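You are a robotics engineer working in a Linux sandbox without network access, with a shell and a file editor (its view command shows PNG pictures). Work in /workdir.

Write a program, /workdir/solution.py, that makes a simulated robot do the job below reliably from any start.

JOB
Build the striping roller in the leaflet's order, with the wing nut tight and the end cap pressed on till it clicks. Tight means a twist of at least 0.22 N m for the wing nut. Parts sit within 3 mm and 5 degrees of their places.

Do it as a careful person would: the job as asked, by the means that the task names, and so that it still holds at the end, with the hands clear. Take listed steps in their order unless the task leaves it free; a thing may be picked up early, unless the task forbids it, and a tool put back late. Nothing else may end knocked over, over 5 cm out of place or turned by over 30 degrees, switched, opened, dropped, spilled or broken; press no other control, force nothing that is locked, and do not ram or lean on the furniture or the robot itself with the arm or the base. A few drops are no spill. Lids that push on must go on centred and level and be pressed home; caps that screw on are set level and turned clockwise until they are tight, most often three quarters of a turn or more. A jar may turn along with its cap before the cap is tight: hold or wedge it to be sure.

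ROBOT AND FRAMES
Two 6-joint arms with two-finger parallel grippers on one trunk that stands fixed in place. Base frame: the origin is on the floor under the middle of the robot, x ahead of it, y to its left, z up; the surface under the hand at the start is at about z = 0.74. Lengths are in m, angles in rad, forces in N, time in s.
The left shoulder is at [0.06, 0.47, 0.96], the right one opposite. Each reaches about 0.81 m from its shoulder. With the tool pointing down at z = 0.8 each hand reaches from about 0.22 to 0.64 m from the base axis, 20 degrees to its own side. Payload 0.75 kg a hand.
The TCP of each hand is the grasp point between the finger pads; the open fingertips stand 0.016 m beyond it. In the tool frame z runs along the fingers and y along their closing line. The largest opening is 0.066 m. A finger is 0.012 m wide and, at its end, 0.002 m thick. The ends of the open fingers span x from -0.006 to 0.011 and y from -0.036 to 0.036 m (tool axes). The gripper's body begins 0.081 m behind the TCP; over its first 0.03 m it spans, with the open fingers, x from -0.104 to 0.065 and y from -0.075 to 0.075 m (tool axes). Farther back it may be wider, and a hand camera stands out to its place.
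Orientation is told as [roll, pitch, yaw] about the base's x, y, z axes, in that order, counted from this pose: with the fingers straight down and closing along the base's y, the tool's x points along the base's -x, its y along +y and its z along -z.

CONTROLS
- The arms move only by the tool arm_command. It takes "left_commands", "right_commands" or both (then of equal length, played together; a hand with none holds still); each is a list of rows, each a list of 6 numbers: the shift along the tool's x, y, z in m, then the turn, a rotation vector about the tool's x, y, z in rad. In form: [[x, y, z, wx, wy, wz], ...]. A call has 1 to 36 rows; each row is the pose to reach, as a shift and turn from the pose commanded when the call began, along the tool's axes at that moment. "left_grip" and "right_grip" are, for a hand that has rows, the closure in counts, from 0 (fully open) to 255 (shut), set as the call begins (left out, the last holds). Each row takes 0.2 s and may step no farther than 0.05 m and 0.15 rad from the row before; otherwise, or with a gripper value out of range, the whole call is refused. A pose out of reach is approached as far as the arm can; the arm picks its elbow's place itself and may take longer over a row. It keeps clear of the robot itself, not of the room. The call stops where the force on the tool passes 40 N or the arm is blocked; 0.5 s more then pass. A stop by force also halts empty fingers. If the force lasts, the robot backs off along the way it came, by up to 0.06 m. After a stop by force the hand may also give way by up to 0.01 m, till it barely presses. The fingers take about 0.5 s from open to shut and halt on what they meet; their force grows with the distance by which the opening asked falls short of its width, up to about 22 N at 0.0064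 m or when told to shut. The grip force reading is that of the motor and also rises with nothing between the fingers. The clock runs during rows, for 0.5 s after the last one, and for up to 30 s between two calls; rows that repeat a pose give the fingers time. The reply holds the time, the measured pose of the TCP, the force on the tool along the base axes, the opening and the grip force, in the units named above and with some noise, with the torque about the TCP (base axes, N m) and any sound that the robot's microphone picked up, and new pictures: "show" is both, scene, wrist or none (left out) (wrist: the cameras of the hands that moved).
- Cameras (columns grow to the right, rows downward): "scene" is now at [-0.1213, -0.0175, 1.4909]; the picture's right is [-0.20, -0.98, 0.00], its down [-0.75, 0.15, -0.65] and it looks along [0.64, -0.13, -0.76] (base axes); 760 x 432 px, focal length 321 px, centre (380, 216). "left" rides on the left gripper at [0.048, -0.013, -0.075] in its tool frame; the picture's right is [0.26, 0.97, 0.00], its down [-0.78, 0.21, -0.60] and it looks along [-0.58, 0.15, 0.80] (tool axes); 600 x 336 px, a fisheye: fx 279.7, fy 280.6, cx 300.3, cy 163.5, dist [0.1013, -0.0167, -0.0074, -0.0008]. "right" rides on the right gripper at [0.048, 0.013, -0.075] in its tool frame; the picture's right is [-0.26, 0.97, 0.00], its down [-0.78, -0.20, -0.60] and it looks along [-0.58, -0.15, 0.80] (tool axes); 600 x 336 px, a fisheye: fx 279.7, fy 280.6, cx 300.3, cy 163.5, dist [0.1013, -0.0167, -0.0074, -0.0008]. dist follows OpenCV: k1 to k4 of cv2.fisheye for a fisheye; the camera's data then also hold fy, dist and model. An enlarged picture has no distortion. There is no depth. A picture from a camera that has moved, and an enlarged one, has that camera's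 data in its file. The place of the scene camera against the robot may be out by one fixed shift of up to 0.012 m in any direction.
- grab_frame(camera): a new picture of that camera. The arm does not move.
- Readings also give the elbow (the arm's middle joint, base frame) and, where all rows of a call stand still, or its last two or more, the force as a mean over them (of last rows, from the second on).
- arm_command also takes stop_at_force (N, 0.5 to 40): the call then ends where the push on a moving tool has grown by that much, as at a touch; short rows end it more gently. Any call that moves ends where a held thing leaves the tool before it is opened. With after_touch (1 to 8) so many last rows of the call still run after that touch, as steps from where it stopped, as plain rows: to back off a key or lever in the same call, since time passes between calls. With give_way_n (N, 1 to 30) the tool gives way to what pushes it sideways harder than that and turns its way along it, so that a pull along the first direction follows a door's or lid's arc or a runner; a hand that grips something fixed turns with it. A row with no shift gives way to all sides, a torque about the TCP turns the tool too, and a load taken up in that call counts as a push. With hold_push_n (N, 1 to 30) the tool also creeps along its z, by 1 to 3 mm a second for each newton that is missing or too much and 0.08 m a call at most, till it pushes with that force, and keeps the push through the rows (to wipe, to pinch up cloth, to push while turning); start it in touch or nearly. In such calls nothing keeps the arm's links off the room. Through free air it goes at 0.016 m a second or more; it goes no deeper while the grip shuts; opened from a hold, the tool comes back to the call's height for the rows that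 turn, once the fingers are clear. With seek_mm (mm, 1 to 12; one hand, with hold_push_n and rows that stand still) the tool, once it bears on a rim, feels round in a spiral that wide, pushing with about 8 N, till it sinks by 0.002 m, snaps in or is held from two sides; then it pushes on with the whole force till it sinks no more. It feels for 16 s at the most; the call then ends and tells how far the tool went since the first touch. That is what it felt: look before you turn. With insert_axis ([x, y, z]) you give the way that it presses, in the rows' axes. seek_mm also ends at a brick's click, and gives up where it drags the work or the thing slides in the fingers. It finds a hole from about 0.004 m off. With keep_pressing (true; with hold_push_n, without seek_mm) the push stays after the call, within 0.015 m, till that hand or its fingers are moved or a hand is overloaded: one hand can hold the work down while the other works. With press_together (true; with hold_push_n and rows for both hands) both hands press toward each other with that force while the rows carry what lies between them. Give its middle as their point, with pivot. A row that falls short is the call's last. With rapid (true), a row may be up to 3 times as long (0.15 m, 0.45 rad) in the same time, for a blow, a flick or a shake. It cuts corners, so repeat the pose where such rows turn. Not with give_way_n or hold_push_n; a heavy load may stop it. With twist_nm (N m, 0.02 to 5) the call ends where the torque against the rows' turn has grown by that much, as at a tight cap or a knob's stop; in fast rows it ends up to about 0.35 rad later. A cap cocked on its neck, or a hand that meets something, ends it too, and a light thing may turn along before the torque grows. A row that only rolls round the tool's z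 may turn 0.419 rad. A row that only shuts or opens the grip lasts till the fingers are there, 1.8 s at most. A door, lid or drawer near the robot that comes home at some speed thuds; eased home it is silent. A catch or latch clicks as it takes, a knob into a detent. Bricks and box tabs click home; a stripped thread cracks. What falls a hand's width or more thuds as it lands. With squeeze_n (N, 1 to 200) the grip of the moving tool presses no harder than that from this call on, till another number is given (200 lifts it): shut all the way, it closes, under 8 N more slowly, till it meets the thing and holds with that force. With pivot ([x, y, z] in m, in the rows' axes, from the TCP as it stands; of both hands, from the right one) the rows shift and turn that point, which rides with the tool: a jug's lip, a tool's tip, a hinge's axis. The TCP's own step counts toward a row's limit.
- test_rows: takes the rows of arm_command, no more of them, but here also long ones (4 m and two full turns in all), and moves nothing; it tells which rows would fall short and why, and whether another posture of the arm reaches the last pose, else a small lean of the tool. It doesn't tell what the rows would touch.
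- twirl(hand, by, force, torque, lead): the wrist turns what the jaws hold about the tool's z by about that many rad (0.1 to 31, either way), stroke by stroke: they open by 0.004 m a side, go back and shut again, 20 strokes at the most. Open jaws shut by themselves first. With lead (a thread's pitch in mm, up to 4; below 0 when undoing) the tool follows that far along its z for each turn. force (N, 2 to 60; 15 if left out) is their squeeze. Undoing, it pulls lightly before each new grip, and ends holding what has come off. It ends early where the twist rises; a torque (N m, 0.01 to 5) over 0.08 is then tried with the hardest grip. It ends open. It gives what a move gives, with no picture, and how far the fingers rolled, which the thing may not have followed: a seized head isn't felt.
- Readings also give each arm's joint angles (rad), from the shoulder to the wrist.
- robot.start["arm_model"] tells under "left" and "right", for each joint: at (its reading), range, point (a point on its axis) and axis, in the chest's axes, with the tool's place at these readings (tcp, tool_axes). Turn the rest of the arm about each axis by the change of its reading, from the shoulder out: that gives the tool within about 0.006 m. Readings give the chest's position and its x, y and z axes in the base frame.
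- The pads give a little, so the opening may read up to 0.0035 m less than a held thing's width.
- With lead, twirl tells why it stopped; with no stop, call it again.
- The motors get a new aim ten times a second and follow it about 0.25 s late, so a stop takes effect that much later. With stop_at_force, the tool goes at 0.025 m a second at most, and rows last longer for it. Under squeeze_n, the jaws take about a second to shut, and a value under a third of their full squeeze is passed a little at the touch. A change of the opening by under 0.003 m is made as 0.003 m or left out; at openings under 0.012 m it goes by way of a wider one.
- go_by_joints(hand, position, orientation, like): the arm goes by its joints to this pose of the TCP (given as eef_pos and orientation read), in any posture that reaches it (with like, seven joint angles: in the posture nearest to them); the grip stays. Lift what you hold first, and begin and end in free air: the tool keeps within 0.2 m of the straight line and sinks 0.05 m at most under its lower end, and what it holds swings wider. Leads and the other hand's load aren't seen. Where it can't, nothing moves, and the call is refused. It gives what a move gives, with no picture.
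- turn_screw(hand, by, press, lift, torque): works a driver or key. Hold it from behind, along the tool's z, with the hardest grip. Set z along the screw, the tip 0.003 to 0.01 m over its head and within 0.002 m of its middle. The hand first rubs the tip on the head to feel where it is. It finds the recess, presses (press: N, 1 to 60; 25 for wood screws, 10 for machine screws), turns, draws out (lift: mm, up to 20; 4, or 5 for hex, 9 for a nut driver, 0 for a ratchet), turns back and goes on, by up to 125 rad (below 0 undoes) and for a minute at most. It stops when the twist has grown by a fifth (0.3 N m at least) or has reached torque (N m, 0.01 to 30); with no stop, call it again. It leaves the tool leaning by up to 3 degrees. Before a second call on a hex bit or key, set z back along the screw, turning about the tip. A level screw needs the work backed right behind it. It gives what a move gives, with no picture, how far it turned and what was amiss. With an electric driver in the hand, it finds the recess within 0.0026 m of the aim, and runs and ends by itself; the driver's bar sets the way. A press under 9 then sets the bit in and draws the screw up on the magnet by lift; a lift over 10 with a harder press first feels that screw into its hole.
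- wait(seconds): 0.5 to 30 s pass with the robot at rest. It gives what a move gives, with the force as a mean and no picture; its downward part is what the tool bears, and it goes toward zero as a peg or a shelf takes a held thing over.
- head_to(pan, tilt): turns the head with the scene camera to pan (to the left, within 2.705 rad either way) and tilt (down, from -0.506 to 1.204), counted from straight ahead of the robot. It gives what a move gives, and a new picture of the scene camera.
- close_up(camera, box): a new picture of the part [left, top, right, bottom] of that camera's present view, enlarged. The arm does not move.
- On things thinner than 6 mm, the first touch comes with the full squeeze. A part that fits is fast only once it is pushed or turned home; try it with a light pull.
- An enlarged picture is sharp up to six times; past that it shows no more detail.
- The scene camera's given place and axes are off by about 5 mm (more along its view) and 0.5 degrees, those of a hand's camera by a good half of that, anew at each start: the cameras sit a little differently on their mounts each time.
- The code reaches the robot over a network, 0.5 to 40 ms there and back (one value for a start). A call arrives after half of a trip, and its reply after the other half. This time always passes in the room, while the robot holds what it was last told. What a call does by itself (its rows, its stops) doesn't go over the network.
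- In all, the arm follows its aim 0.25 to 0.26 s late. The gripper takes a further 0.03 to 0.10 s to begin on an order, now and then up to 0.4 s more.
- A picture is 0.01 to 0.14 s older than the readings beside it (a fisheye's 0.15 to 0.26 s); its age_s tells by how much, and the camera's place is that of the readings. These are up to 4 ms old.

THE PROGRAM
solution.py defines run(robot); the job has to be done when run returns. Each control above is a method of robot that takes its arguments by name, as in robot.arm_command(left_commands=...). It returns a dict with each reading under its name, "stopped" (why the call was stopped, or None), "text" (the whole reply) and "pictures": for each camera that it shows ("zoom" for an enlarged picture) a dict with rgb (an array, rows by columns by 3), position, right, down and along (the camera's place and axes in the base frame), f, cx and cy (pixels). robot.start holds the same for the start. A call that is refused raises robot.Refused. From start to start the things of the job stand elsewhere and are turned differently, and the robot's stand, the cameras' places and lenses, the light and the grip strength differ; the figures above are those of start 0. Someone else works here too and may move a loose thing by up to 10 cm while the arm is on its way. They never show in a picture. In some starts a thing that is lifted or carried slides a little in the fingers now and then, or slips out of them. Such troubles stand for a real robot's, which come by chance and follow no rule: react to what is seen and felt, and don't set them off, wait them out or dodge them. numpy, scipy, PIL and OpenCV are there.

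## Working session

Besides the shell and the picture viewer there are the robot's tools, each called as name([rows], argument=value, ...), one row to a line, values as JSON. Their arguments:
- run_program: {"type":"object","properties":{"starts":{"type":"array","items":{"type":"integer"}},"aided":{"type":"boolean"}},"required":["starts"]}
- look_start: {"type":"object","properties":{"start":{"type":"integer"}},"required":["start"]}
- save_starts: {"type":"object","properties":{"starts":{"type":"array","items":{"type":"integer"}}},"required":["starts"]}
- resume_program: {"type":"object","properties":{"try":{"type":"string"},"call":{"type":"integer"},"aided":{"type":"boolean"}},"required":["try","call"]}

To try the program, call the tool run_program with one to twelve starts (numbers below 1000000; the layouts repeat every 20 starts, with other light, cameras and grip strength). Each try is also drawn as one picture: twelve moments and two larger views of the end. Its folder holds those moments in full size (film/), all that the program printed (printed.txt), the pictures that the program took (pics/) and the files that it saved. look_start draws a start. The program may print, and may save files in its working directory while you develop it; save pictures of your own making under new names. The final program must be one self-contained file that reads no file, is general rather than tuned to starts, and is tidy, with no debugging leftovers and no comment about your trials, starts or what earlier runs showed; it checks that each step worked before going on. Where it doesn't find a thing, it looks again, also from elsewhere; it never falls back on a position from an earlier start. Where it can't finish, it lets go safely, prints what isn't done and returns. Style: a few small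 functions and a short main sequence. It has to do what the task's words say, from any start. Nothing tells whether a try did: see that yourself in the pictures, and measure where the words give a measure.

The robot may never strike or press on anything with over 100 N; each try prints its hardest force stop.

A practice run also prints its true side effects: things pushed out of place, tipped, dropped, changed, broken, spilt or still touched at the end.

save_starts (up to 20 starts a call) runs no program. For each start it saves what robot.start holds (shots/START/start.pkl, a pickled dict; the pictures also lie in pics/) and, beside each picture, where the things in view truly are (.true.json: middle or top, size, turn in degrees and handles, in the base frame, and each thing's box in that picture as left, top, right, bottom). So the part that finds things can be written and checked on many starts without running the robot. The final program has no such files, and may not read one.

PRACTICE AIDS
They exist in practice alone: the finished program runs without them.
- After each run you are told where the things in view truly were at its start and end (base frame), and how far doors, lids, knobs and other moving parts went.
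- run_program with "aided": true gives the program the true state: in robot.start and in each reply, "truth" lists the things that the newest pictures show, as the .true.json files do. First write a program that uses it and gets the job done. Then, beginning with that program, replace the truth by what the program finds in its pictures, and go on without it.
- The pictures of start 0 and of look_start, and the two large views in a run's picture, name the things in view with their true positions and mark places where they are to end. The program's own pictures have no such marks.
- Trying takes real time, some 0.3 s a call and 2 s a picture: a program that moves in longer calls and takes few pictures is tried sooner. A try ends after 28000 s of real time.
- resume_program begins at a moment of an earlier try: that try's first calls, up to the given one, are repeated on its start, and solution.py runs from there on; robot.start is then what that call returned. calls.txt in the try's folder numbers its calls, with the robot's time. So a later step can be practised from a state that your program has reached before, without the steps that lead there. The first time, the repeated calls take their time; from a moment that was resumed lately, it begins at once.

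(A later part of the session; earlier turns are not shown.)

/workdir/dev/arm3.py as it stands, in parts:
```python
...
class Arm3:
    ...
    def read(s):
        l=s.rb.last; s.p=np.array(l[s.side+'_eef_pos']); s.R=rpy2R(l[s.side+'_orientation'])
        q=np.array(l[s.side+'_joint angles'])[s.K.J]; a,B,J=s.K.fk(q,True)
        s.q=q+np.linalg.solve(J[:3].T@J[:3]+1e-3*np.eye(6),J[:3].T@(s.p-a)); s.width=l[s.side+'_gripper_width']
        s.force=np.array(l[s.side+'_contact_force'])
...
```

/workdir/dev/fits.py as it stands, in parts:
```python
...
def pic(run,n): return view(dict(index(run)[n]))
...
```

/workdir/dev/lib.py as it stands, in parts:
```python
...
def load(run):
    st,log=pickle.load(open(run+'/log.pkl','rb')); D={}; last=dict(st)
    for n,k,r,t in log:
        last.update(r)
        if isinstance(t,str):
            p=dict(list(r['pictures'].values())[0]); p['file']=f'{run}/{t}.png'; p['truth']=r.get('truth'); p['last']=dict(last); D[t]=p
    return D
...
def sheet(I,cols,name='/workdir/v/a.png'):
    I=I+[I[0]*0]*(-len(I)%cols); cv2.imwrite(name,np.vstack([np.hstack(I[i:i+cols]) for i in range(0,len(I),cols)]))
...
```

```bash
cd /workdir; cat dev/hand.py
```

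```text
TILT=45
HEIGHT={'disc':.008,'narrow':.011,'short':.009,'long':.016,'wide':.026,'nut':0.0102,'cap':0.0136}
FITS=[]
SPAN={k:v.r for k,v in SHAPES.items()}|{'nut':0.021}
class Hand(Arm3):
    def __init__(s,rb,side,start):
        s.rb=rb; s.side=side; s.K=Kin(start,side); s.sh=s.K.pt[1]
        s.q=s.K.at.copy(); s.read(); s.cp,s.cR=s.p.copy(),s.R.copy(); s.slip=np.zeros(6); s.bias=np.zeros(6)
        cam=start['pictures'][side]; s.cam={k:v for k,v in cam.items() if k!='rgb'}; s.size=np.array(cam['rgb'].shape[1::-1])
        s.mount=(cam['position']-s.p)@s.R; s.lens=np.array([cam['right'],cam['down'],cam['along']])@s.R
        s.corner=np.array([0.005,0,0.016]); s.aimed=s.p.copy()
    def __getstate__(s): return {k:v for k,v in s.__dict__.items() if k!='rb'}
    @property
    def tip(s): return s.p+s.R@s.corner
    @property
    def eye(s): return s.p+s.R@s.mount
    def line(s,p,*a,**k):
        s.aimed=np.array(p,float); return super().line(p,*a,**k)
    def play(s,Q,hold=1,planar=False,**k):
        q=s.q; out=[]; slip=s.slip.copy()
        for qn in Q:
            new=np.clip(slip+(qn-q)/0.0007,-1,1)
            if not out and np.abs(new-slip)[1:3].max()>0.5: out.append(q+s.offs(q,new))
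            slip=new; q=qn; out.append(q+s.offs(q,slip))
        if planar:
            slip[0]=s.slip[0]
            for q in out: q[[0,3,5]]=s.qc[[0,3,5]]
        s.slip=slip; s.qc=out[-1]; s.goal=Q[-1]
        return s.send([s.K.fk(q) for q in out+out[-1:]*hold],**k)
    def swing(s,p,tol=0.0005):
        for i in range(12):
            e=np.radians(s.az(p)-s.az(s.p))*s.K.ax[0][2]; d=np.sign(e)
            if abs(e)*np.linalg.norm((p-s.sh)[:2])<tol: break
            s.qc[0]+=d*max(0.6*abs(e),0.0006)+(d-s.slip[0])*0.0012; s.slip[0]=d
            s.send([s.K.fk(s.qc)])
    def settle(s,p,tol=0.0007,high=0.002):
        o=s.out(p); aim_=p.copy(); n=len(s.rb.log)
        for i in range(8):
            e=p-s.p
            if abs(e@o)<tol and abs(e[2])<high: break
            if i: aim_+=0.4*(o*(e@o)+UP*e[2])
            q=s.solve(aim_,s.tilt,s.roll,q=s.q)
            s.play([s.solve(aim_+h*UP,s.tilt,s.roll,q=q) for h in (0.004,0.002,0.0006)]+[q],planar=True)
        s.swing(p); s.aimed=aim_; return len(s.rb.log)-n
    def arc(s,pivot,yaw,step=5,**k):
        """Turns the tool about the upright through pivot, to this yaw from the arm's plane."""
        up=s.axle[1][:,2]; p,R=s.K.fk(s.goal); y0=getattr(s,'yaw',0); n=int(np.ceil(abs(yaw-y0)/step)); q=s.goal; Q=[]
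        for a in np.radians(yaw-y0)*np.arange(1,n+1)/n: T=turn(a*up); q=s.K.ik(pivot+T@(p-pivot),T@R,q); Q.append(q)
        s.yaw=yaw; return s.play(Q,**k)
    def nudge(s,e,**k): return s.line(s.aimed+e,**k)
    def view(s,X,half):
        x,y,z=d=s.lens@((X-s.eye)@s.R); c=s.cam; r=np.hypot(x,y); t=np.arctan2(r,z); t*=np.polyval(np.r_[c['dist'][::-1],1],t*t)
        w=np.clip(c['f']*half/np.linalg.norm(d),50,s.size[1]/2); m=np.clip([c['cx']+c['f']*t*x/r,c['cy']+c['fy']*t*y/r],w,s.size-w)
        V=View(s.rb.close_up(camera=s.side,box=np.r_[m-w,m+w].tolist())['pictures']['zoom']); V.n=len(s.rb.log); return V
    def calibrate(s):
        V=View(s.rb.close_up(camera=s.side,box=[165,0,435,270])['pictures']['zoom']); V.n=len(s.rb.log)
        a=np.arange(-0.008,0.0081,0.001); C=s.tip+np.stack(np.meshgrid(a,a,a),-1).reshape(-1,3)@s.R.T
        f=max((V.refine(FINGERS,c,R,stiff=0.3) for _,c,R in V.search(FINGERS,C,[s.R],0.0008)),key=lambda f:f[0])
        s.corner=(f[1]-s.p)@s.R; FITS.append((V.n,'fingers',f)); print(s.side,'fingers',round(f[0],2),s.corner*1000)
    def attitude(s,a,b):
        """Tilt and roll that turn the direction a, which rides with the tool, to b."""
        w=np.degrees(np.cross(a,b)); o=s.out(s.p)
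        return s.tilt-w@np.cross(UP,o),s.roll+w@o/np.sin(np.radians(s.tilt))
    def bring(s,point,target,tilt=None,roll=None,**k):
        tilt=s.tilt if tilt is None else tilt; roll=s.roll if roll is None else roll
        return s.line(target-aim(s.az(target),tilt,roll)@((point-s.p)@s.R),tilt,roll,**k)
    def travel(s,p,z,tilt=TILT,roll=0):
        z=max(z,p[2])
        if s.p[2]<z-0.01: s.line(np.r_[s.p[:2],z])
        s.line(np.r_[p[:2],z],tilt,roll,step=0.04)
        if z>p[2]: s.line(p)
def find(V,kind,c,R,across,deep,lean=0,yaws=(0,),hide=None):
    f=locate(V,SHAPES[kind],c,R,across,deep,lean,yaws,hide); FITS.append((V.n,kind,f)); return f
def wrap(a,half=90): return (a+half)%(2*half)-half
def heading(R): return np.degrees(np.arctan2(R[1,0],R[0,0]))
def pick(A,kind,guess,tilt=TILT):
    o=A.out(guess); A.travel(guess-(0.06 if tilt>20 else 0.01)*o+0.075*UP,0.87,tilt)
    yaws=np.radians(np.arange(0,180,10)) if kind=='nut' else (0,)
    sc,c,R=find(A.view(guess,0.065),kind,guess,np.eye(3),0.035,0.035,0.07,yaws); print('  far',A.side,kind,round(sc,2),(c-guess)*1000,R[:,2],round(wrap(A.az(c)-heading(R))))
    low=max(0.0015 if tilt>20 else 0.003,HEIGHT[kind]/2-0.005); t=np.radians(tilt)
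    if tilt<20: A.line(A.p,tilt,wrap(A.az(c)-heading(R)),grip=110)
    grasp=lambda:c+R[:,2]*low+0.005*np.cos(2*t)*A.R[:,0]
    for gap in (0.035,0.014,0):
        A.bring(A.tip,grasp()+gap*R[:,2],*(A.attitude(A.R@[-np.sin(t),0,-np.cos(t)],R[:,2]) if gap and tilt>20 else (None,None)))
        w=0.015 if gap>0.02 else 0.008; f=find(A.view(c+0.005*UP,SPAN[kind]*1.3+w+0.004),kind,c,R,w,w); f[0]<0.55 and print('  near',gap,round(f[0],2))
        if f[0]>0.55: sc,c,R=f
    for k in range(2):
        e=grasp()-A.tip
        if np.abs(e).max()<0.0012: break
        A.nudge(e*0.7)
    A.grip(255,5); foot=(c-A.p)@A.R; Rt=A.R.T@R; z=A.p[2]; A.line(A.p+0.05*UP)
    c=A.p+A.R@foot; sc,c,R=find(A.view(c+0.005*UP,SPAN[kind]*1.3+0.008),kind,c,A.R@Rt,0.005,0.005,0.05)
    print('  held',round(sc,2),A.width,(A.tip-c)@np.array([o,np.cross(UP,o),UP]).T*1000,R[:,2],tr(A.rb,kind,A.p))
    A.held=((c-A.p)@A.R,A.R.T@R); A.floor=z
    return A.width>0.005
def held(A): return A.p+A.R@A.held[0],A.R@A.held[1]
def put(A,spot,wings=None):
    roll=A.roll if wings is None else A.roll+wrap(heading(held(A)[1])+A.az(spot)-A.az(A.p)-wings)
    A.travel(np.r_[spot[:2],A.floor+0.025],0.85,A.tilt,roll)
    for k in range(14):
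        A.nudge(-0.004*UP)
        if A.p[2]-A.aimed[2]>0.004: break
    print('  put',k,A.p[2]-A.floor)
    A.line(A.p); A.grip(0,4); A.line(A.p+0.07*UP)
NAMES={'disc':'end disc','narrow':'narrow foam ring','wide':'wide foam ring','short':'short spacer','long':'long spacer','nut':'wing nut','cap':'end cap'}
TH={'disc':.008,'narrow':.011,'short':.009,'long':.016,'wide':.026,'nut':0.017,'cap':0.016}
def tr(rb,kind,near):
    t=truth(rb.last,NAMES[kind],near); return t and (t['centre'],t['tilt'],t['yaw'])
def basis(A): o=A.out(AX); return np.array([o,np.cross(UP,o),UP])
def survey(A,stands,bare=0.06):
    o=A.out(AX); c,Q=AX,np.eye(3)
    for k,(back,up) in enumerate(stands):
        A.travel(c-back*o+up*UP,0.90); V=A.view(c-0.02*UP,0.04 if k else 0.07)
        sc,c,Q,_,m=find_axle(V,c,Q,0.02,0.02,[-0.03,0,0.03],bare) if k else find_axle(V,c,Q,0.035,0.035,np.arange(-0.15,0.16,0.03),bare)
        FITS.append((V.n,'axle',(sc,c,Q))); print('  survey',A.side,round(sc,2),round(m,2),basis(A)@(c-AX)*1000,basis(A)@Q[:,2])
    A.axle=c,Q; A.post=A.aimed
def rod(V,c,Q,bare,hide=None):
    sh=Shape(4,(-min(60,bare*1000),-2),[]); sc,b,P=locate(V,sh,c,Q,0.005,0.001,0,hide=hide,stiff=0.04 if bare>0.04 else 0.1)
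    x=unit(np.cross(P[:,2],c-V.eye)); c=c+x*(((b-c)@x)); FITS.append((V.n,'axle',(sc,c,P))); return sc,c,P,x
def post(L):
    if np.linalg.norm(L.aimed-L.post)>0.001: L.travel(L.post,0.90)
    V=L.view(L.axle[0]-0.02*UP,0.04); sc,c,Q,_,m=find_axle(V,*L.axle,0.008,0.004,[0],0.028); FITS.append((V.n,'axle',(sc,c,Q)))
    print('  post',round(sc,2),round(m,2),(c-L.axle[0])*1000,Q[:,2]); L.axle=c,Q
def mis(R,L,kind,bare):
    c,Q=held(R); V=R.view(c-0.005*UP,max(SPAN[kind]*1.3+0.008,0.03)); s1,c1,Q1=find(V,kind,c,Q,0.002,0.002); R.held=((c1-R.p)@R.R,R.R.T@Q1)
    s2,a1,P1,x1=rod(V,*R.axle,bare,lambda X:behind(V,X,c1,Q1,kind))
    W=L.view(L.axle[0]+0.003*UP,0.042); T=turn(np.cross(P1[:,2],L.axle[1][:,2]))
    s3,c2,Q2=find(W,kind,L.axle[0]+T@(c1-a1),T@Q1,0.005,0.003,0.04); s4,a2,P2,x2=rod(W,*L.axle,bare,lambda X:behind(W,X,c2,Q2,kind))
    up=P1[:,2]; M=np.array([x1,T.T@x2,up]); y2=unit(np.cross(x2,a2-W.eye)); N=np.array([x1,T.T@x2,T.T@y2])
    d=np.linalg.solve(N,[(a1-c1)@x1,(a2-c2)@x2,(a2-c2)@y2]); lean=np.linalg.solve(M,[(up-Q1[:,2])@x1,(P2-Q2)[:,2]@x2,0])
    R.axle=c1+d,P1; gap=-d@up
    return (s1,s2,s3,s4),d+gap*up,gap,lean
def behind(V,X,c,R,kind):
    a=(X-c)@R; e=(V.eye-c)@R; t=np.linspace(0,0.4,30)[:,None,None]; P=a+(e-a)*t
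    return ((np.hypot(P[...,0],P[...,1])<SHAPES[kind].r+0.001)&(P[...,2]>-0.001)&(P[...,2]<HEIGHT[kind]+0.001)).any(0)
def thread(R,L,kind,bare,depth=0.010,over=0.008):
    B=basis(R); R.travel(R.axle[0]+0.045*UP,0.97,R.tilt,R.roll)
    c,Q=held(R); R.bring(c,R.axle[0]+0.014*UP,*R.attitude(Q[:,2],R.axle[1][:,2]))
    for k in range(16):
        sc,e,gap,lean=mis(R,L,kind,bare); up=R.axle[1][:,2]; t=truth(R.rb.last,NAMES[kind],AX)
        print('  ',k,np.round(sc,2),'e',np.round(B[:2]@e*1000,1),'gap %.1f'%(gap*1000),'lean',np.round(np.degrees(B[:2]@lean),1),'T',t and np.round(B@(AX-t['centre']+TH[kind]/2*UP)*1000,1),t and t['tilt'])
        if min(sc[:3])<0.25: raise Short('fit')
        if gap<-0.003 or (gap<0.001 and not depth and k): break
        if gap>0.007 and np.linalg.norm(lean)>0.025: c=held(R)[0]; R.bring(c,c+e-(gap-0.009)*up,*R.attitude(up,unit(up+lean)))
        elif gap>0.008 or gap<0.0005 or np.linalg.norm(e)>0.003: print('     settle',R.settle(R.p+e-(gap-0.0045)*up))
        else:
            g=R.p+e-(gap-0.004)*up; n=R.settle(g); a=B@(R.p-g); R.nudge(-(0.004+over)*up,step=0.003,planar=True); print('     peck',n,np.round(a*1000,1),np.round(B@(R.p-g)*1000,1))
    else: raise Short('thread')
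    if depth: R.nudge(-depth*up,step=0.004)
def letgo(A):
    A.grip(0,4); A.line(A.p-0.04*A.out(AX)+0.05*UP); print('  let go',stack(A.rb)[-1:])
def fetch(R,L,kind):
    for k in range(5):
        T=free(R.rb.grab_frame(camera='scene'),NAMES[kind])
        if not T: R.travel(np.array(HOME['right']),0.97); L.travel(np.array([0.42,0.44,1.0]),0.97); continue
        c=np.array(min(T,key=lambda t:np.linalg.norm(np.array(t['centre'])-R.sh))['centre'])-TH[kind]/2*UP
        if np.linalg.norm((c-R.sh)[:2])>0.70:
            R.travel(np.array(HOME['right']),0.97); L.posted=None
            if pick(L,kind,c,5 if kind=='nut' else TILT): put(L,SPOT,R.az(SPOT) if kind=='nut' else None)
            else: L.grip(0)
            post(L); continue
        if np.linalg.norm(L.aimed-L.post)>0.001: post(L)
        if pick(R,kind,c): return
        R.grip(0)
    raise Short('fetch')
def begin(rb):
    L=Hand(rb,'left',rb.start); R=Hand(rb,'right',rb.start); L.posted=None
    R.jump([0.38,-0.14,0.86],0); R.calibrate(); R.jump(HOME['right'],TILT)
    L.jump([0.52,0.22,0.86],5); L.calibrate(); L.jump([0.45,0.2,0.92],TILT); survey(L,[(0.15,0.02),(0.15,0.04)])
    survey(R,[(0.14,0.02),(0.07,0.02),(0.02,0.02)]); R.travel(np.array(HOME['right']),0.97)
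    rb.scene=rb.head_to(pan=0.0,tilt=0.8)['pictures']['scene']
    return L,R
def run(robot):
    global print
    import builtins; out=open('log.txt','w'); print=lambda *a:builtins.print(*a,file=out,flush=True)
    rb=Log(robot)
    try: main(rb)
    except Short as e: print('SHORT',str(e)[-400:]); builtins.print('SHORT',str(e)[-200:])
    finally: rb.dump(); pickle.dump(FITS,open('fits.pkl','wb'))
def checkpoint(name,*a):
    print('CHECKPOINT',name,len(a[0].rb.log))
```

```bash
cd /workdir; cat dev/nut.py dev/e14.py dev/e12.py dev/res.py dev/mkres.py dev/fits.py
```

```text
SWING=33
def stance(R,c,up,yaw,low,q):
    """Joints that set the fingertips on both sides of the upright through c."""
    o=R.out(c); o=unit(o-up*(o@up)); T=np.array([o,np.cross(up,o),up]).T@aim(yaw,TILT)
    return R.K.ik(c+low*up-T@R.corner,T,q)
def sweep(R,centre,up,y0,y1,step,low=0.003,sink=0,**k):
    n=int(np.ceil(abs(y1-y0)/step)); Q=[]; q=R.q
    for i,y in enumerate(np.linspace(y0,y1,n+1)[min(n,1):]): q=stance(R,centre(y),up,y,low-sink*min(1,(i+1)/3),q); Q.append(q)
    return R.play(Q,**k)
def see_nut(R,c,up,w,across,yaws):
    o=R.out(c); o=unit(o-up*(o@up)); B=np.array([o,np.cross(up,o),up]).T
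    V=R.view(c+0.008*UP,0.03+across); f=locate(V,SHAPES['nut'],c,B@turn(np.radians(w)*UP),across,across,0,np.radians(yaws),stiff=0.04); FITS.append((V.n,'nut',f))
    return f[0],f[1],wrap(heading(B.T@f[2])),f[2][:,2]
def plan(w):
    hub=min(SWING,w+25) if w<SWING+26 else -99; tips=wrap(w+90); tips=min(SWING,tips+5) if tips<SWING+10 else -99
    return max(hub,tips)
def screw(R,twist=0.3,n=60):
    rb=R.rb; a,Q=R.axle; up=Q[:,2]; c=a-0.0195*up; R.travel(c+0.05*UP,0.96,R.tilt,R.roll); R.bring(R.tip,c+0.02*UP)
    sc,c,w,u=see_nut(R,c,up,0,0.008,np.arange(0,180,10)); print('nut',round(sc,2),(c-a)*1000,w); R.bring(R.tip,c+0.003*UP)
    Y=[-SWING,0,SWING]; C={}; y=0
    for y1 in (0,-SWING/2,-SWING,SWING/2,SWING):
        c=C.get(0,c) if y1==SWING/2 else c
        sweep(R,lambda t:c,up,y,y1,8); y=y1; sc,c,w,u=see_nut(R,c,up,w,0.005,[-10,0,10]); C[y]=c
        print('  cal',y,round(sc,2),basis(R)@(c-a)*1000,round(w,1),basis(R)@u,tr(rb,'nut',AX))
    Y=np.array(list(C)); P=np.polyfit(Y,np.array(list(C.values())),2); off=np.zeros(3); centre=lambda t:np.array([t*t,t,1])@P+off
    for k in range(n):
        for j in range(3):
            y0=plan(w); sweep(R,centre,up,y,y0,8,**({'grip':0} if R.width<0.06 else {})); y=y0
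            sc,c,w,u=see_nut(R,centre(y),up,w,0.004,[-15,0,15]); d=c-centre(y); off+=d*[0.3,0.3,1]
            if abs(plan(w)-y)<8: break
        e=basis(R)@(c+0.003*up-R.tip); t0=tr(rb,'nut',AX)
        R.grip(255,4); wd=R.width; r=sweep(R,centre,up,y,-SWING,5,sink=0.001,twist_nm=twist)
        y1=wrap(np.degrees(np.arctan2(R.R[1,2],R.R[0,2]))-R.az(c),180); 
        print(k,len(rb.log),'sc %.2f w %.0f y %.0f->%.0f'%(sc,w,y,y1),'z %.2f'%((c-a)[2]*1000),'e',np.round(e*1000,1),t0,wd,R.width,r['right_contact_force'],r['right_wrist_torque'])
        if r['stopped']: return
        R.grip(0,3); w=wrap(w-SWING-y); y=-SWING
def main(rb):
    L,R=resume(rb); R.jump(HOME['right'],TILT); L.jump([0.48,0.07,0.97],TILT); survey(L,[(0.15,0.04)],0.028)
    survey(R,[(0.10,0.025),(0.02,0.025)],0.028); R.travel(np.array(HOME['right']),0.97)
    fetch(R,L,'nut'); thread(R,L,'nut',0.027,depth=0.006); letgo(R); checkpoint('set',L,R); print(R.axle,R.roll,R.tilt)
    L.travel(np.array([0.42,0.3,1.0]),0.97); screw(R)
    r=rb.wait(seconds=2); print(r['right_contact_force'],r['right_wrist_torque']); R.grip(0,4); print(stack(rb)[-2:])
def main(rb):
    L,R=begin(rb); bare=0.163
    for kind in 'disc narrow short narrow long wide long narrow short narrow disc'.split():
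        print(kind); fetch(R,L,kind); thread(R,L,kind,bare); letgo(R); bare-=HEIGHT[kind]
    R.travel(np.array(HOME['right']),0.97); checkpoint('stack',L,R)
START={'stopped': None, 'clock': 0.0, 'left_eef_pos': [0.276, 0.2216, 1.1498], 'left_orientation': [0.009, 0.008, -0.002], 'left_contact_force': [0.5, -0.2, -0.8], 'left_wrist_torque': [0.0, -0.01, 0.03], 'left_gripper_width': 0.066, 'left_gripper_force': 0.1, 'left_joint angles': [0.855, -0.049, 0.0, 1.326, 0.002, 1.878, 0.852], 'left_elbow': [0.0889, 0.436, 1.2631], 'right_eef_pos': [0.3429, -0.0803, 1.031], 'right_orientation': [-0.014, 0.01, 0.005], 'right_contact_force': [0.6, -0.5, 0.0], 'right_wrist_torque': [-0.01, 0.0, -0.02], 'right_gripper_width': 0.066, 'right_gripper_force': 0.0, 'right_joint angles': [0.942, 0.459, 0.0, 1.018, 0.0, 1.682, 0.935], 'right_elbow': [0.17, -0.3188, 1.2021], 'chest position': [0.0001, -0.0001, 0.9601], 'chest axes': [[1.0, 0.0, 0.0], [0.0, 1.0, 0.0], [0.0, 0.0, 1.0]], 'head pan, tilt': [0.127, 0.927], 'arm_model': {'left': {'at': [0.85451, -0.04957, 0.00017, 1.32628, 0.00105, 1.87815, 0.85172], 'range': [[-3.05433, 3.05433], [-1.81514, 1.22173], [0.0, 0.0], [0.03491, 3.10669], [-3.05433, 3.05433], [-1.8326, 2.19911], [-3.05433, 3.05433]], 'point': [[0.06, 0.47, -0.048], [0.06, 0.47, 0.0], [0.06, 0.47, 0.0], [0.0893, 0.4364, 0.3026], [0.215, 0.292, 0.3606], [0.2778, 0.2198, 0.3895], [0.2768, 0.2208, 0.2848]], 'axis': [[0.0, 0.0, -1.0], [0.7543, 0.6565, 0.0], [0.0, 0.0, 0.0], [0.7543, 0.6565, 0.0], [-0.6284, 0.7219, -0.2899], [0.7545, 0.6563, -0.001], [0.0095, -0.0093, 0.9999]], 'slides': [False, False, False, False, False, False, False], 'tcp': [0.276, 0.2216, 0.1898], 'tool_axes': [[-1.0, 0.0024, 0.0087], [0.0024, 1.0, 0.0093], [-0.0087, 0.0093, -0.9999]]}, 'right': {'at': [0.94265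, 0.45937, 0.0, 1.01735, 0.00052, 1.68267, 0.93619], 'range': [[-3.05433, 3.05433], [-1.81514, 1.22173], [0.0, 0.0], [0.03491, 3.10669], [-3.05433, 3.05433], [-1.8326, 2.19911], [-3.05433, 3.05433]], 'point': [[0.06, -0.47, -0.0481], [0.06, -0.47, 0.0], [0.06, -0.47, 0.0], [0.1695, -0.3192, 0.2425], [0.2866, -0.1581, 0.2613], [0.3451, -0.0775, 0.2707], [0.3439, -0.079, 0.1659]], 'axis': [[0.0, 0.0, 1.0], [-0.8091, 0.5877, 0.0], [0.0, 0.0, 0.0], [-0.8091, 0.5877, 0.0], [0.5851, 0.8055, 0.0939], [-0.8091, 0.5877, 0.0005], [-0.0109, -0.0141, -0.9998]], 'slides': [False, False, False, False, False, False, False], 'tcp': [0.343, -0.0804, 0.071], 'tool_axes': [[-0.9999, -0.0056, 0.0102], [-0.0057, 0.9999, -0.0141], [-0.0101, -0.0141, -0.9998]]}}, 'pictures': {'left': {'position': [0.2285, 0.2087, 1.2258], 'right': [-0.2541, 0.967, 0.0127], 'down': [0.7821, 0.1977, 0.591], 'along': [0.5691, 0.1602, -0.8065], 'f': 279.7, 'cx': 300.3, 'cy': 163.5, 'fy': 280.6, 'dist': [0.1013, -0.0167, -0.0074, -0.0008], 'model': 'fisheye', 'age_s': 0.193}, 'right': {'position': [0.2956, -0.0666, 1.1057], 'right': [0.2494, 0.9683, -0.0151], 'down': [0.784, -0.1927, 0.5902], 'along': [0.5685, -0.1591, -0.8072], 'f': 279.7, 'cx': 300.3, 'cy': 163.5, 'fy': 280.6, 'dist': [0.1013, -0.0167, -0.0074, -0.0008], 'model': 'fisheye', 'age_s': 0.223}}}
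CORNER={'right': [0.011266518491539833, 0.004672881859611144, 0.012059398150047716], 'left': [0.006590156522563448, -0.0014974035254297015, 0.015528395015621574]}
def resume(rb):
    now=dict(rb.last); H=[]
    for p in START['pictures'].values(): p['rgb']=np.zeros((336,600,3)); p['dist']=np.array(p['dist']); p['position']=np.array(p['position'])
    for s in ('left','right'):
        rb.last=dict(START); A=Hand(rb,s,START); A.corner=np.array(CORNER[s]); H.append(A)
    rb.last={**START,**now}
    for A in H: A.read(); A.tilt,A.roll=45,0
    return H
import sys,pickle,base64,json,zlib,numpy as np
exec(open('/workdir/dev/lib.py').read())
run=sys.argv[1]; st,log=pickle.load(open(run+'/log.pkl','rb')); F=pickle.load(open(run+'/fits.pkl','rb'))
st={k:v for k,v in st.items() if k not in('truth','text')}; st['pictures']={s:json.load(open(f'{run}/pics/000_{s}.json')) for s in ('left','right')}
C={}
for n,kind,f in F:
    if kind=='fingers':
        s=log[n-1][1]['camera']; last=dict(st)
        for x in log[:n]: last.update(x[2])
        C[s]=((f[1]-last[s+'_eef_pos'])@rpy2R(last[s+'_orientation'])).tolist()
def plain(x): return x.tolist() if isinstance(x,np.ndarray) else {k:plain(v) for k,v in x.items()} if isinstance(x,dict) else x
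open('/workdir/dev/res.py','w').write(f'START={plain(st)!r}\nCORNER={C!r}\n'+'''def resume(rb):
    now=dict(rb.last); H=[]
    for p in START['pictures'].values(): p['rgb']=np.zeros((336,600,3)); p['dist']=np.array(p['dist']); p['position']=np.array(p['position'])
    for s in ('left','right'):
        rb.last=dict(START); A=Hand(rb,s,START); A.corner=np.array(CORNER[s]); H.append(A)
    rb.last={**START,**now}
    for A in H: A.read(); A.tilt,A.roll=45,0
    return H
''')
print(len(log),C)
exec(open('/workdir/dev/lib.py').read())
import json,functools
@functools.lru_cache(None)
def index(run):
    st,log=pickle.load(open(run+'/log.pkl','rb')); files=[f for f in sorted(glob.glob(run+'/pics/*.png'),key=lambda f:int(os.path.basename(f).split('_')[0])) if '/000_' not in f]
    calls=[(i+1,p) for i,(n,k,r,t) in enumerate(log) for p in r['pictures'].values()]
    if len(files)!=len(calls): print('pics',len(files),len(calls))
    return {n:dict(p,file=f) for (n,p),f in zip(calls,files)}
def pic(run,n): return view(dict(index(run)[n]))
if __name__=='__main__':
    run=sys.argv[1]; F=pickle.load(open(run+'/fits.pkl','rb')); sel=eval('np.r_[%s]'%sys.argv[2]); size=int(sys.argv[3]) if len(sys.argv)>3 else 200; pad=float(sys.argv[4]) if len(sys.argv)>4 else 1.5
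    print(len(F)); sheet([draw(pic(run,F[i][0]),SHAPES.get(F[i][1],FINGERS),*F[i][2][1:3],f'{i} #{F[i][0]} {F[i][1]} {F[i][2][0]:.2f}',size,pad) for i in sel if i<len(F)],1400//size)
```

```bash
cd /workdir; cat dev/lib.py; ls runs/028_start2 | head -20; cat runs/028_start2/log.txt | cut -c1-260 | tail -45; tail -5 runs/028_start2/calls.txt; head -3 runs/028_start2/calls.txt
```

```text
import sys,glob,os
for f in ('base','kin','arm3','vis'): exec(open(f'/workdir/dev/{f}.py').read())
def load(run):
    st,log=pickle.load(open(run+'/log.pkl','rb')); D={}; last=dict(st)
    for n,k,r,t in log:
        last.update(r)
        if isinstance(t,str):
            p=dict(list(r['pictures'].values())[0]); p['file']=f'{run}/{t}.png'; p['truth']=r.get('truth'); p['last']=dict(last); D[t]=p
    return D
def view(p): p['rgb']=cv2.imread(p['file'])[:,:,::-1].copy(); return View(p)
def draw(V,shape,c,R,text='',size=300,pad=1.25):
    P,uv,n=V.edges(shape,c,R); ok=((uv>0)&(uv<V.rgb.shape[1::-1])).all(1); ok=ok if ok.any() else ~ok; m=(uv[ok].min(0)+uv[ok].max(0))/2; w=max(np.ptp(uv[ok],axis=0).max()*pad,40); k=size/w
    im=cv2.warpAffine(V.rgb[:,:,::-1],np.array([[-k,0,size/2+k*m[0]],[0,-k,size/2+k*m[1]]]),(size,size),flags=cv2.INTER_CUBIC)
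    for p in uv: cv2.circle(im,tuple(np.int32((size/2-k*(p-m))*8)),7,(0,255,0),-1,cv2.LINE_AA,3)
    cv2.putText(im,text,(2,12),0,0.42,(0,0,0),3); cv2.putText(im,text,(2,12),0,0.42,(255,255,255),1); return im
def sheet(I,cols,name='/workdir/v/a.png'):
    I=I+[I[0]*0]*(-len(I)%cols); cv2.imwrite(name,np.vstack([np.hstack(I[i:i+cols]) for i in range(0,len(I),cols)]))
NAMES={'disc':'end disc','narrow':'narrow foam ring','wide':'wide foam ring','short':'short spacer','long':'long spacer','nut':'wing nut','cap':'end cap'}
calls.txt
film
film.png
fits.pkl
log.pkl
log.txt
pics
printed.txt
solution.py
  survey left 0.66 0.28 [-2.5338 -0.6876 -3.3048] [ 0.0014 -0.0163  0.9999]
  survey right 0.76 0.3 [-7.3694 10.2508 -8.7469] [0.0258 0.0356 0.999 ]
  survey right 0.76 0.29 [-6.0503  7.1625 -5.663 ] [0.0305 0.0441 0.9986]
  far left nut 0.73 [-0.9807  1.0531  1.4386] [ 0.0267 -0.0147  0.9995] -83
  held 0.61 0.017 [-0.6218 -5.648   2.4536] [-0.0245  0.0435  0.9988] ([0.489, 0.125, 0.812], 3, -135.0)
  put 7 -9.999999999998899e-05
  post 0.69 0.29 [-0.0373 -0.068  -0.2665] [ 0.0052 -0.0013  1.    ]
  far right nut 0.73 [-12.7528  -1.4065  -8.2597] [0.0017 0.04   0.9992] -2
  held 0.57 0.0168 [ 0.3068 -0.0718  0.3402] [0.0084 0.0323 0.9994] ([0.397, 0.014, 0.811], 2, -124.0)
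   0 [0.36 0.86 0.34 0.58] e [-0.8 -0.8] gap 11.2 lean [ 1.5 -4.3] T [  2.   -2.1 -11.5] 0
   1 [0.38 0.89 0.33 0.64] e [0.2 0.3] gap 6.6 lean [-1.1 -0. ] T [ 2.5  0.1 -6.5] 4
     peck 7 [-0.4 -0.3 -3. ] [  0.3   0.5 -12. ]
   2 [0.37 0.83 0.34 0.78] e [-0.1  0.3] gap -8.7 lean [-0.4 -1.3] T [2.5 0.1 8.5] 4
  let go [(0.916, 'wing nut', [0.605, -0.04], 0, -135.0)]
CHECKPOINT set 79
(array([ 0.6004, -0.0358,  0.9215]), array([[ 1.    , -0.    , -0.0048],
       [ 0.0003,  0.9985,  0.0555],
       [ 0.0047, -0.0555,  0.9984]])) 0.11088690324969974 42.03354013716273
nut 0.6 [ -1.0903  -3.5463 -19.6771] 9.080407761460393
  cal 0 0.58 [ -2.7712  -0.354  -19.9982] 8.9 [0.0324 0.0488 0.9983] ([0.605, -0.04, 0.916], 0, -135.0)
  cal -16.5 0.53 [  1.1316  -3.2607 -16.7473] 8.3 [0.0278 0.0463 0.9985] ([0.605, -0.04, 0.916], 0, -135.0)
  cal -33 0.57 [  2.909   -3.8327 -14.4886] 7.7 [0.0256 0.0511 0.9984] ([0.605, -0.04, 0.916], 0, -135.0)
  cal 16.5 0.6 [ -4.6408   0.4024 -20.7037] 8.1 [0.0311 0.0389 0.9988] ([0.605, -0.04, 0.916], 0, -135.0)
  cal 33 0.5 [ -4.9293  -1.8787 -21.0123] 7.7 [0.0352 0.043  0.9985] ([0.605, -0.04, 0.916], 0, -135.0)
0 100 sc 0.49 w 8 y 33->-36 z -21.68 e [-0.1 -0.2 -0.3] ([0.605, -0.04, 0.916], 0, -135.0) 0.0158 0.0158 [-10.4, -11.7, 2.3] [0.16, -0.07, 0.18]
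1 105 sc 0.65 w -58 y 33->-36 z -21.98 e [0.9 4.1 2.3] ([0.605, -0.039, 0.915], 0, 163.0) 0.0406 0.0406 [-11.8, -11.3, 0.4] [0.08, -0.12, 0.19]
2 114 sc 0.48 w 72 y 33->-36 z -21.64 e [-1.2  3.2  0.8] ([0.605, -0.039, 0.915], 0, 100.0) 0.0158 0.0158 [-9.9, -12.5, 1.5] [0.17, -0.17, 0.16]
3 121 sc 0.51 w -9 y 16->-36 z -22.07 e [-0.6 -2.7 -0.6] ([0.604, -0.039, 0.915], 0, 28.0) 0.0158 0.0158 [-10.8, -13.1, 1.3] [0.15, -0.05, 0.14]
4 126 sc 0.64 w -58 y 33->-36 z -22.35 e [0.6 3.9 2.9] ([0.604, -0.039, 0.915], 0, -18.0) 0.0406 0.0406 [-11.6, -12.6, 0.0] [0.09, -0.07, 0.18]
5 135 sc 0.43 w 56 y 33->-36 z -22.46 e [1.1 4.7 0.2] ([0.605, -0.04, 0.915], 0, -82.0) 0.0158 0.0158 [-9.7, -12.3, 0.7] [0.16, -0.14, 0.15]
6 140 sc 0.47 w -9 y 15->-36 z -22.34 e [0.1 5.1 1.3] ([0.604, -0.039, 0.914], 0, -151.0) 0.0158 0.0158 [-11.0, -11.8, 1.3] [0.18, -0.15, 0.21]
7 145 sc 0.64 w -57 y 33->-36 z -22.67 e [-0.1  3.9  1.9] ([0.605, -0.039, 0.914], 0, 163.0) 0.0406 0.0406 [-10.5, -12.7, 1.1] [0.06, -0.09, 0.18]
8 152 sc 0.54 w 72 y -13->-36 z -19.30 e [ 0.6 -2.8  1.5] ([0.605, -0.039, 0.914], 0, 99.0) 0.0158 0.0158 [-11.1, -12.6, -0.7] [0.2, -0.12, 0.17]
9 157 sc 0.48 w 37 y 33->-36 z -22.92 e [-0.8  3.7  1.5] ([0.605, -0.039, 0.914], 0, 27.0) 0.0158 0.0158 [-11.3, -11.8, 0.7] [0.16, -0.13, 0.17]
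10 166 sc 0.55 w 16 y 26->-36 z -23.34 e [-0.8  3.7  2.8] ([0.605, -0.04, 0.914], 0, -17.0) 0.0403 0.0403 [-11.0, -12.5, 0.1] [0.11, -0.08, 0.18]
11 171 sc 0.59 w -43 y -18->-36 z -19.09 e [ 0.3  2.  -0.6] ([0.605, -0.04, 0.913], 0, -74.0) 0.0406 0.0406 [-11.1, -12.7, 0.3] [0.12, -0.08, 0.18]
   >> 178 ['stopped in row 1 (right hand): the held thing left the tool; the commanded pose is now the measured one']
12 178 sc 0.53 w -43 y -18->-21 z -18.47 e [ 0.1 -2.6  2.7] ([0.604, -0.039, 0.913], 0, -86.0) 0.0386 0.0158 [3.5, 3.9, 3.9] [-0.21, 0.09, -0.12]
[2.6, 1.7, 0.7] [-0.02, -0.1, 0.02]
[(0.895, 'end disc', [0.604, -0.038], 0, -168.0), (0.913, 'wing nut', [0.604, -0.039], 0, -140.0)]
871 1044.2 s arm_command
872 1045.0 s arm_command
873 1047.5 s wait
874 1049.1 s arm_command
875 1049.1 s grab_frame
1 1.4 s go_by_joints
2 1.4 s close_up
3 3.2 s go_by_joints
```

View /workdir/start0/pics/000_scene.png

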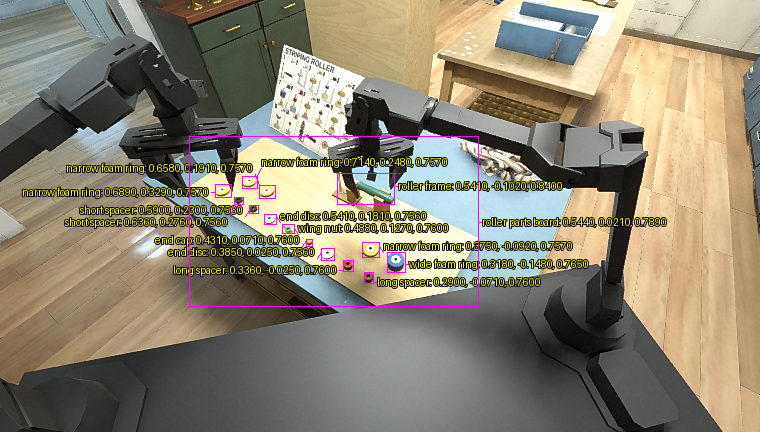

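```bash
cd /workdir; ls runs/016_start2 runs/016_start2/pics | head -50; ls runs/024_start2/film runs/028_start2/film; python3 -c "
import cv2
im=cv2.imread('runs/016_start2/scene2.png'); print(im.shape)
cv2.imwrite('v/a.png',cv2.resize(im,None,fx=1.8,fy=1.8,interpolation=cv2.INTER_CUBIC))"
```

```text
runs/016_start2:
calls.txt
film
film.png
l_enddisc.png
l_enddisc_full.png
l_narrowfoam.png
l_narrowfoam_full.png
l_shortspacer.png
l_shortspacer_full.png
l_wingnut.png
l_wingnut_full.png
log.pkl
pics
printed.txt
r_axle.png
r_axle_full.png
r_endcap.png
r_endcap_full.png
r_enddisc.png
r_enddisc_full.png
r_longspacer.png
r_longspacer_full.png
r_widefoam.png
r_widefoam_full.png
scene.png
scene2.png
solution.py

runs/016_start2/pics:
000_left.json
000_left.png
000_right.json
000_right.png
000_scene.json
000_scene.png
003_scene.json
003_scene.png
004_scene.json
004_scene.png
005_zoom.json
005_zoom.png
008_left.json
008_left.png
009_zoom.json
009_zoom.png
014_left.json
014_left.png
015_zoom.json
015_zoom.png
runs/024_start2/film:
00_0s.png
01_63s.png
02_102s.png
03_181s.png
04_252s.png
05_366s.png
06_430s.png
07_515s.png
08_588s.png
09_681s.png
10_721s.png
11_785s.png

runs/028_start2/film:
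00_783s.png
01_798s.png
02_841s.png
03_841s.png
04_848s.png
05_893s.png
06_944s.png
07_995s.png
08_1049s.png
09_1049s.png
10_1049s.png
11_1049s.png
(432, 760, 3)
```

View /workdir/v/a.png

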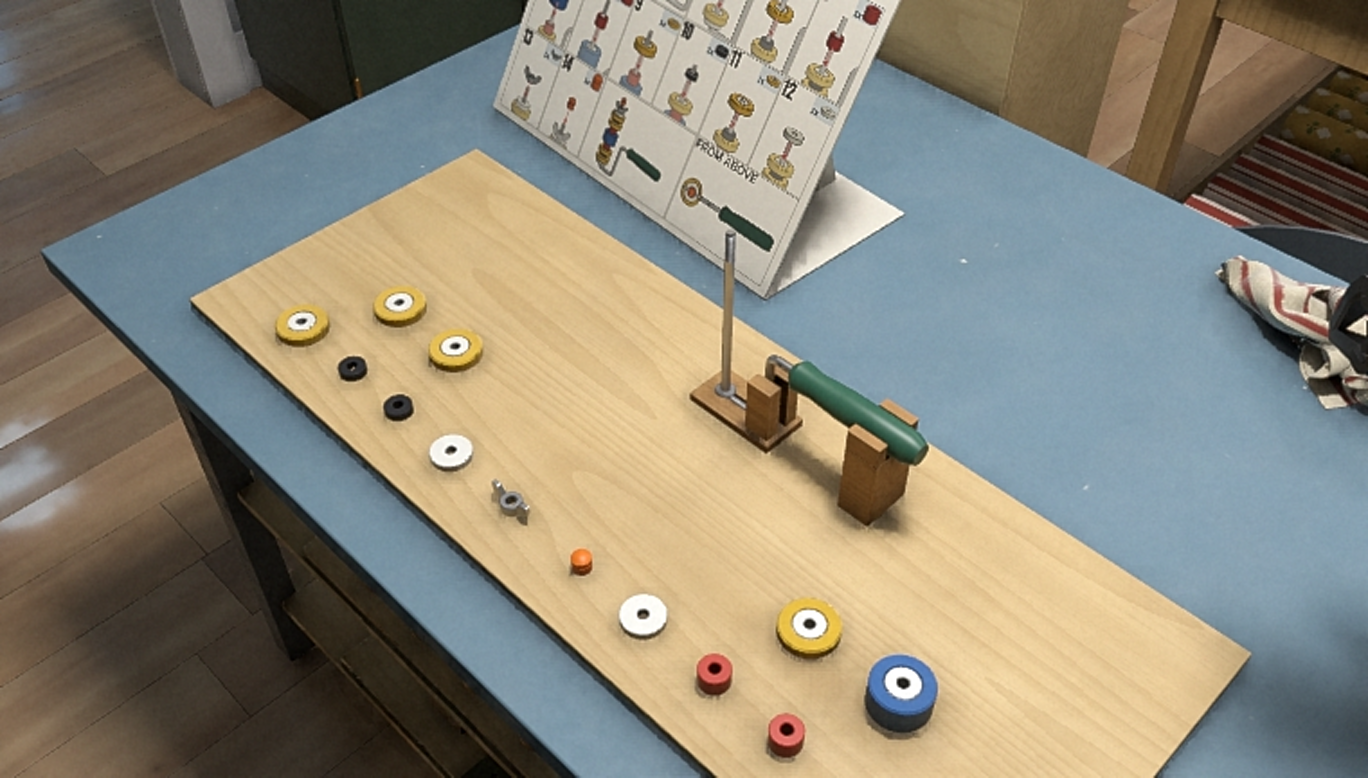

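```bash
cd /workdir; cat > /tmp/a.py <<'E'
exec(open('/workdir/dev/fits.py').read().split("if __name__")[0])
run='runs/028_start2'; F=pickle.load(open(run+'/fits.pkl','rb')); I=[]
for i,(n,k,f) in enumerate(F):
    if k=='nut' and n>79:
        V=pic(run,n); I.append(cv2.resize(V.rgb[::-1,::-1,::-1],(280,280))); print(i,n,V.rgb.shape,end='; ')
sheet(I[:20],5)
E
python3 /tmp/a.py
```

```text
26 85 (600, 600, 3); 27 88 (600, 600, 3); 28 90 (600, 600, 3); 29 92 (600, 600, 3); 30 94 (600, 600, 3); 31 96 (600, 600, 3); 32 98 (600, 600, 3); 33 103 (600, 600, 3); 34 108 (600, 600, 3); 35 110 (600, 600, 3); 36 112 (600, 600, 3); 37 117 (600, 600, 3); 38 119 (600, 600, 3); 39 124 (600, 600, 3); 40 129 (600, 600, 3); 41 131 (600, 600, 3); 42 133 (600, 600, 3); 43 138 (600, 600, 3); 44 143 (600, 600, 3); 45 148 (600, 600, 3); 46 150 (600, 600, 3); 47 155 (600, 600, 3); 48 160 (600, 600, 3); 49 162 (600, 600, 3); 50 164 (600, 600, 3); 51 169 (600, 600, 3); 52 174 (600, 600, 3); 53 176 (600, 600, 3); 
```

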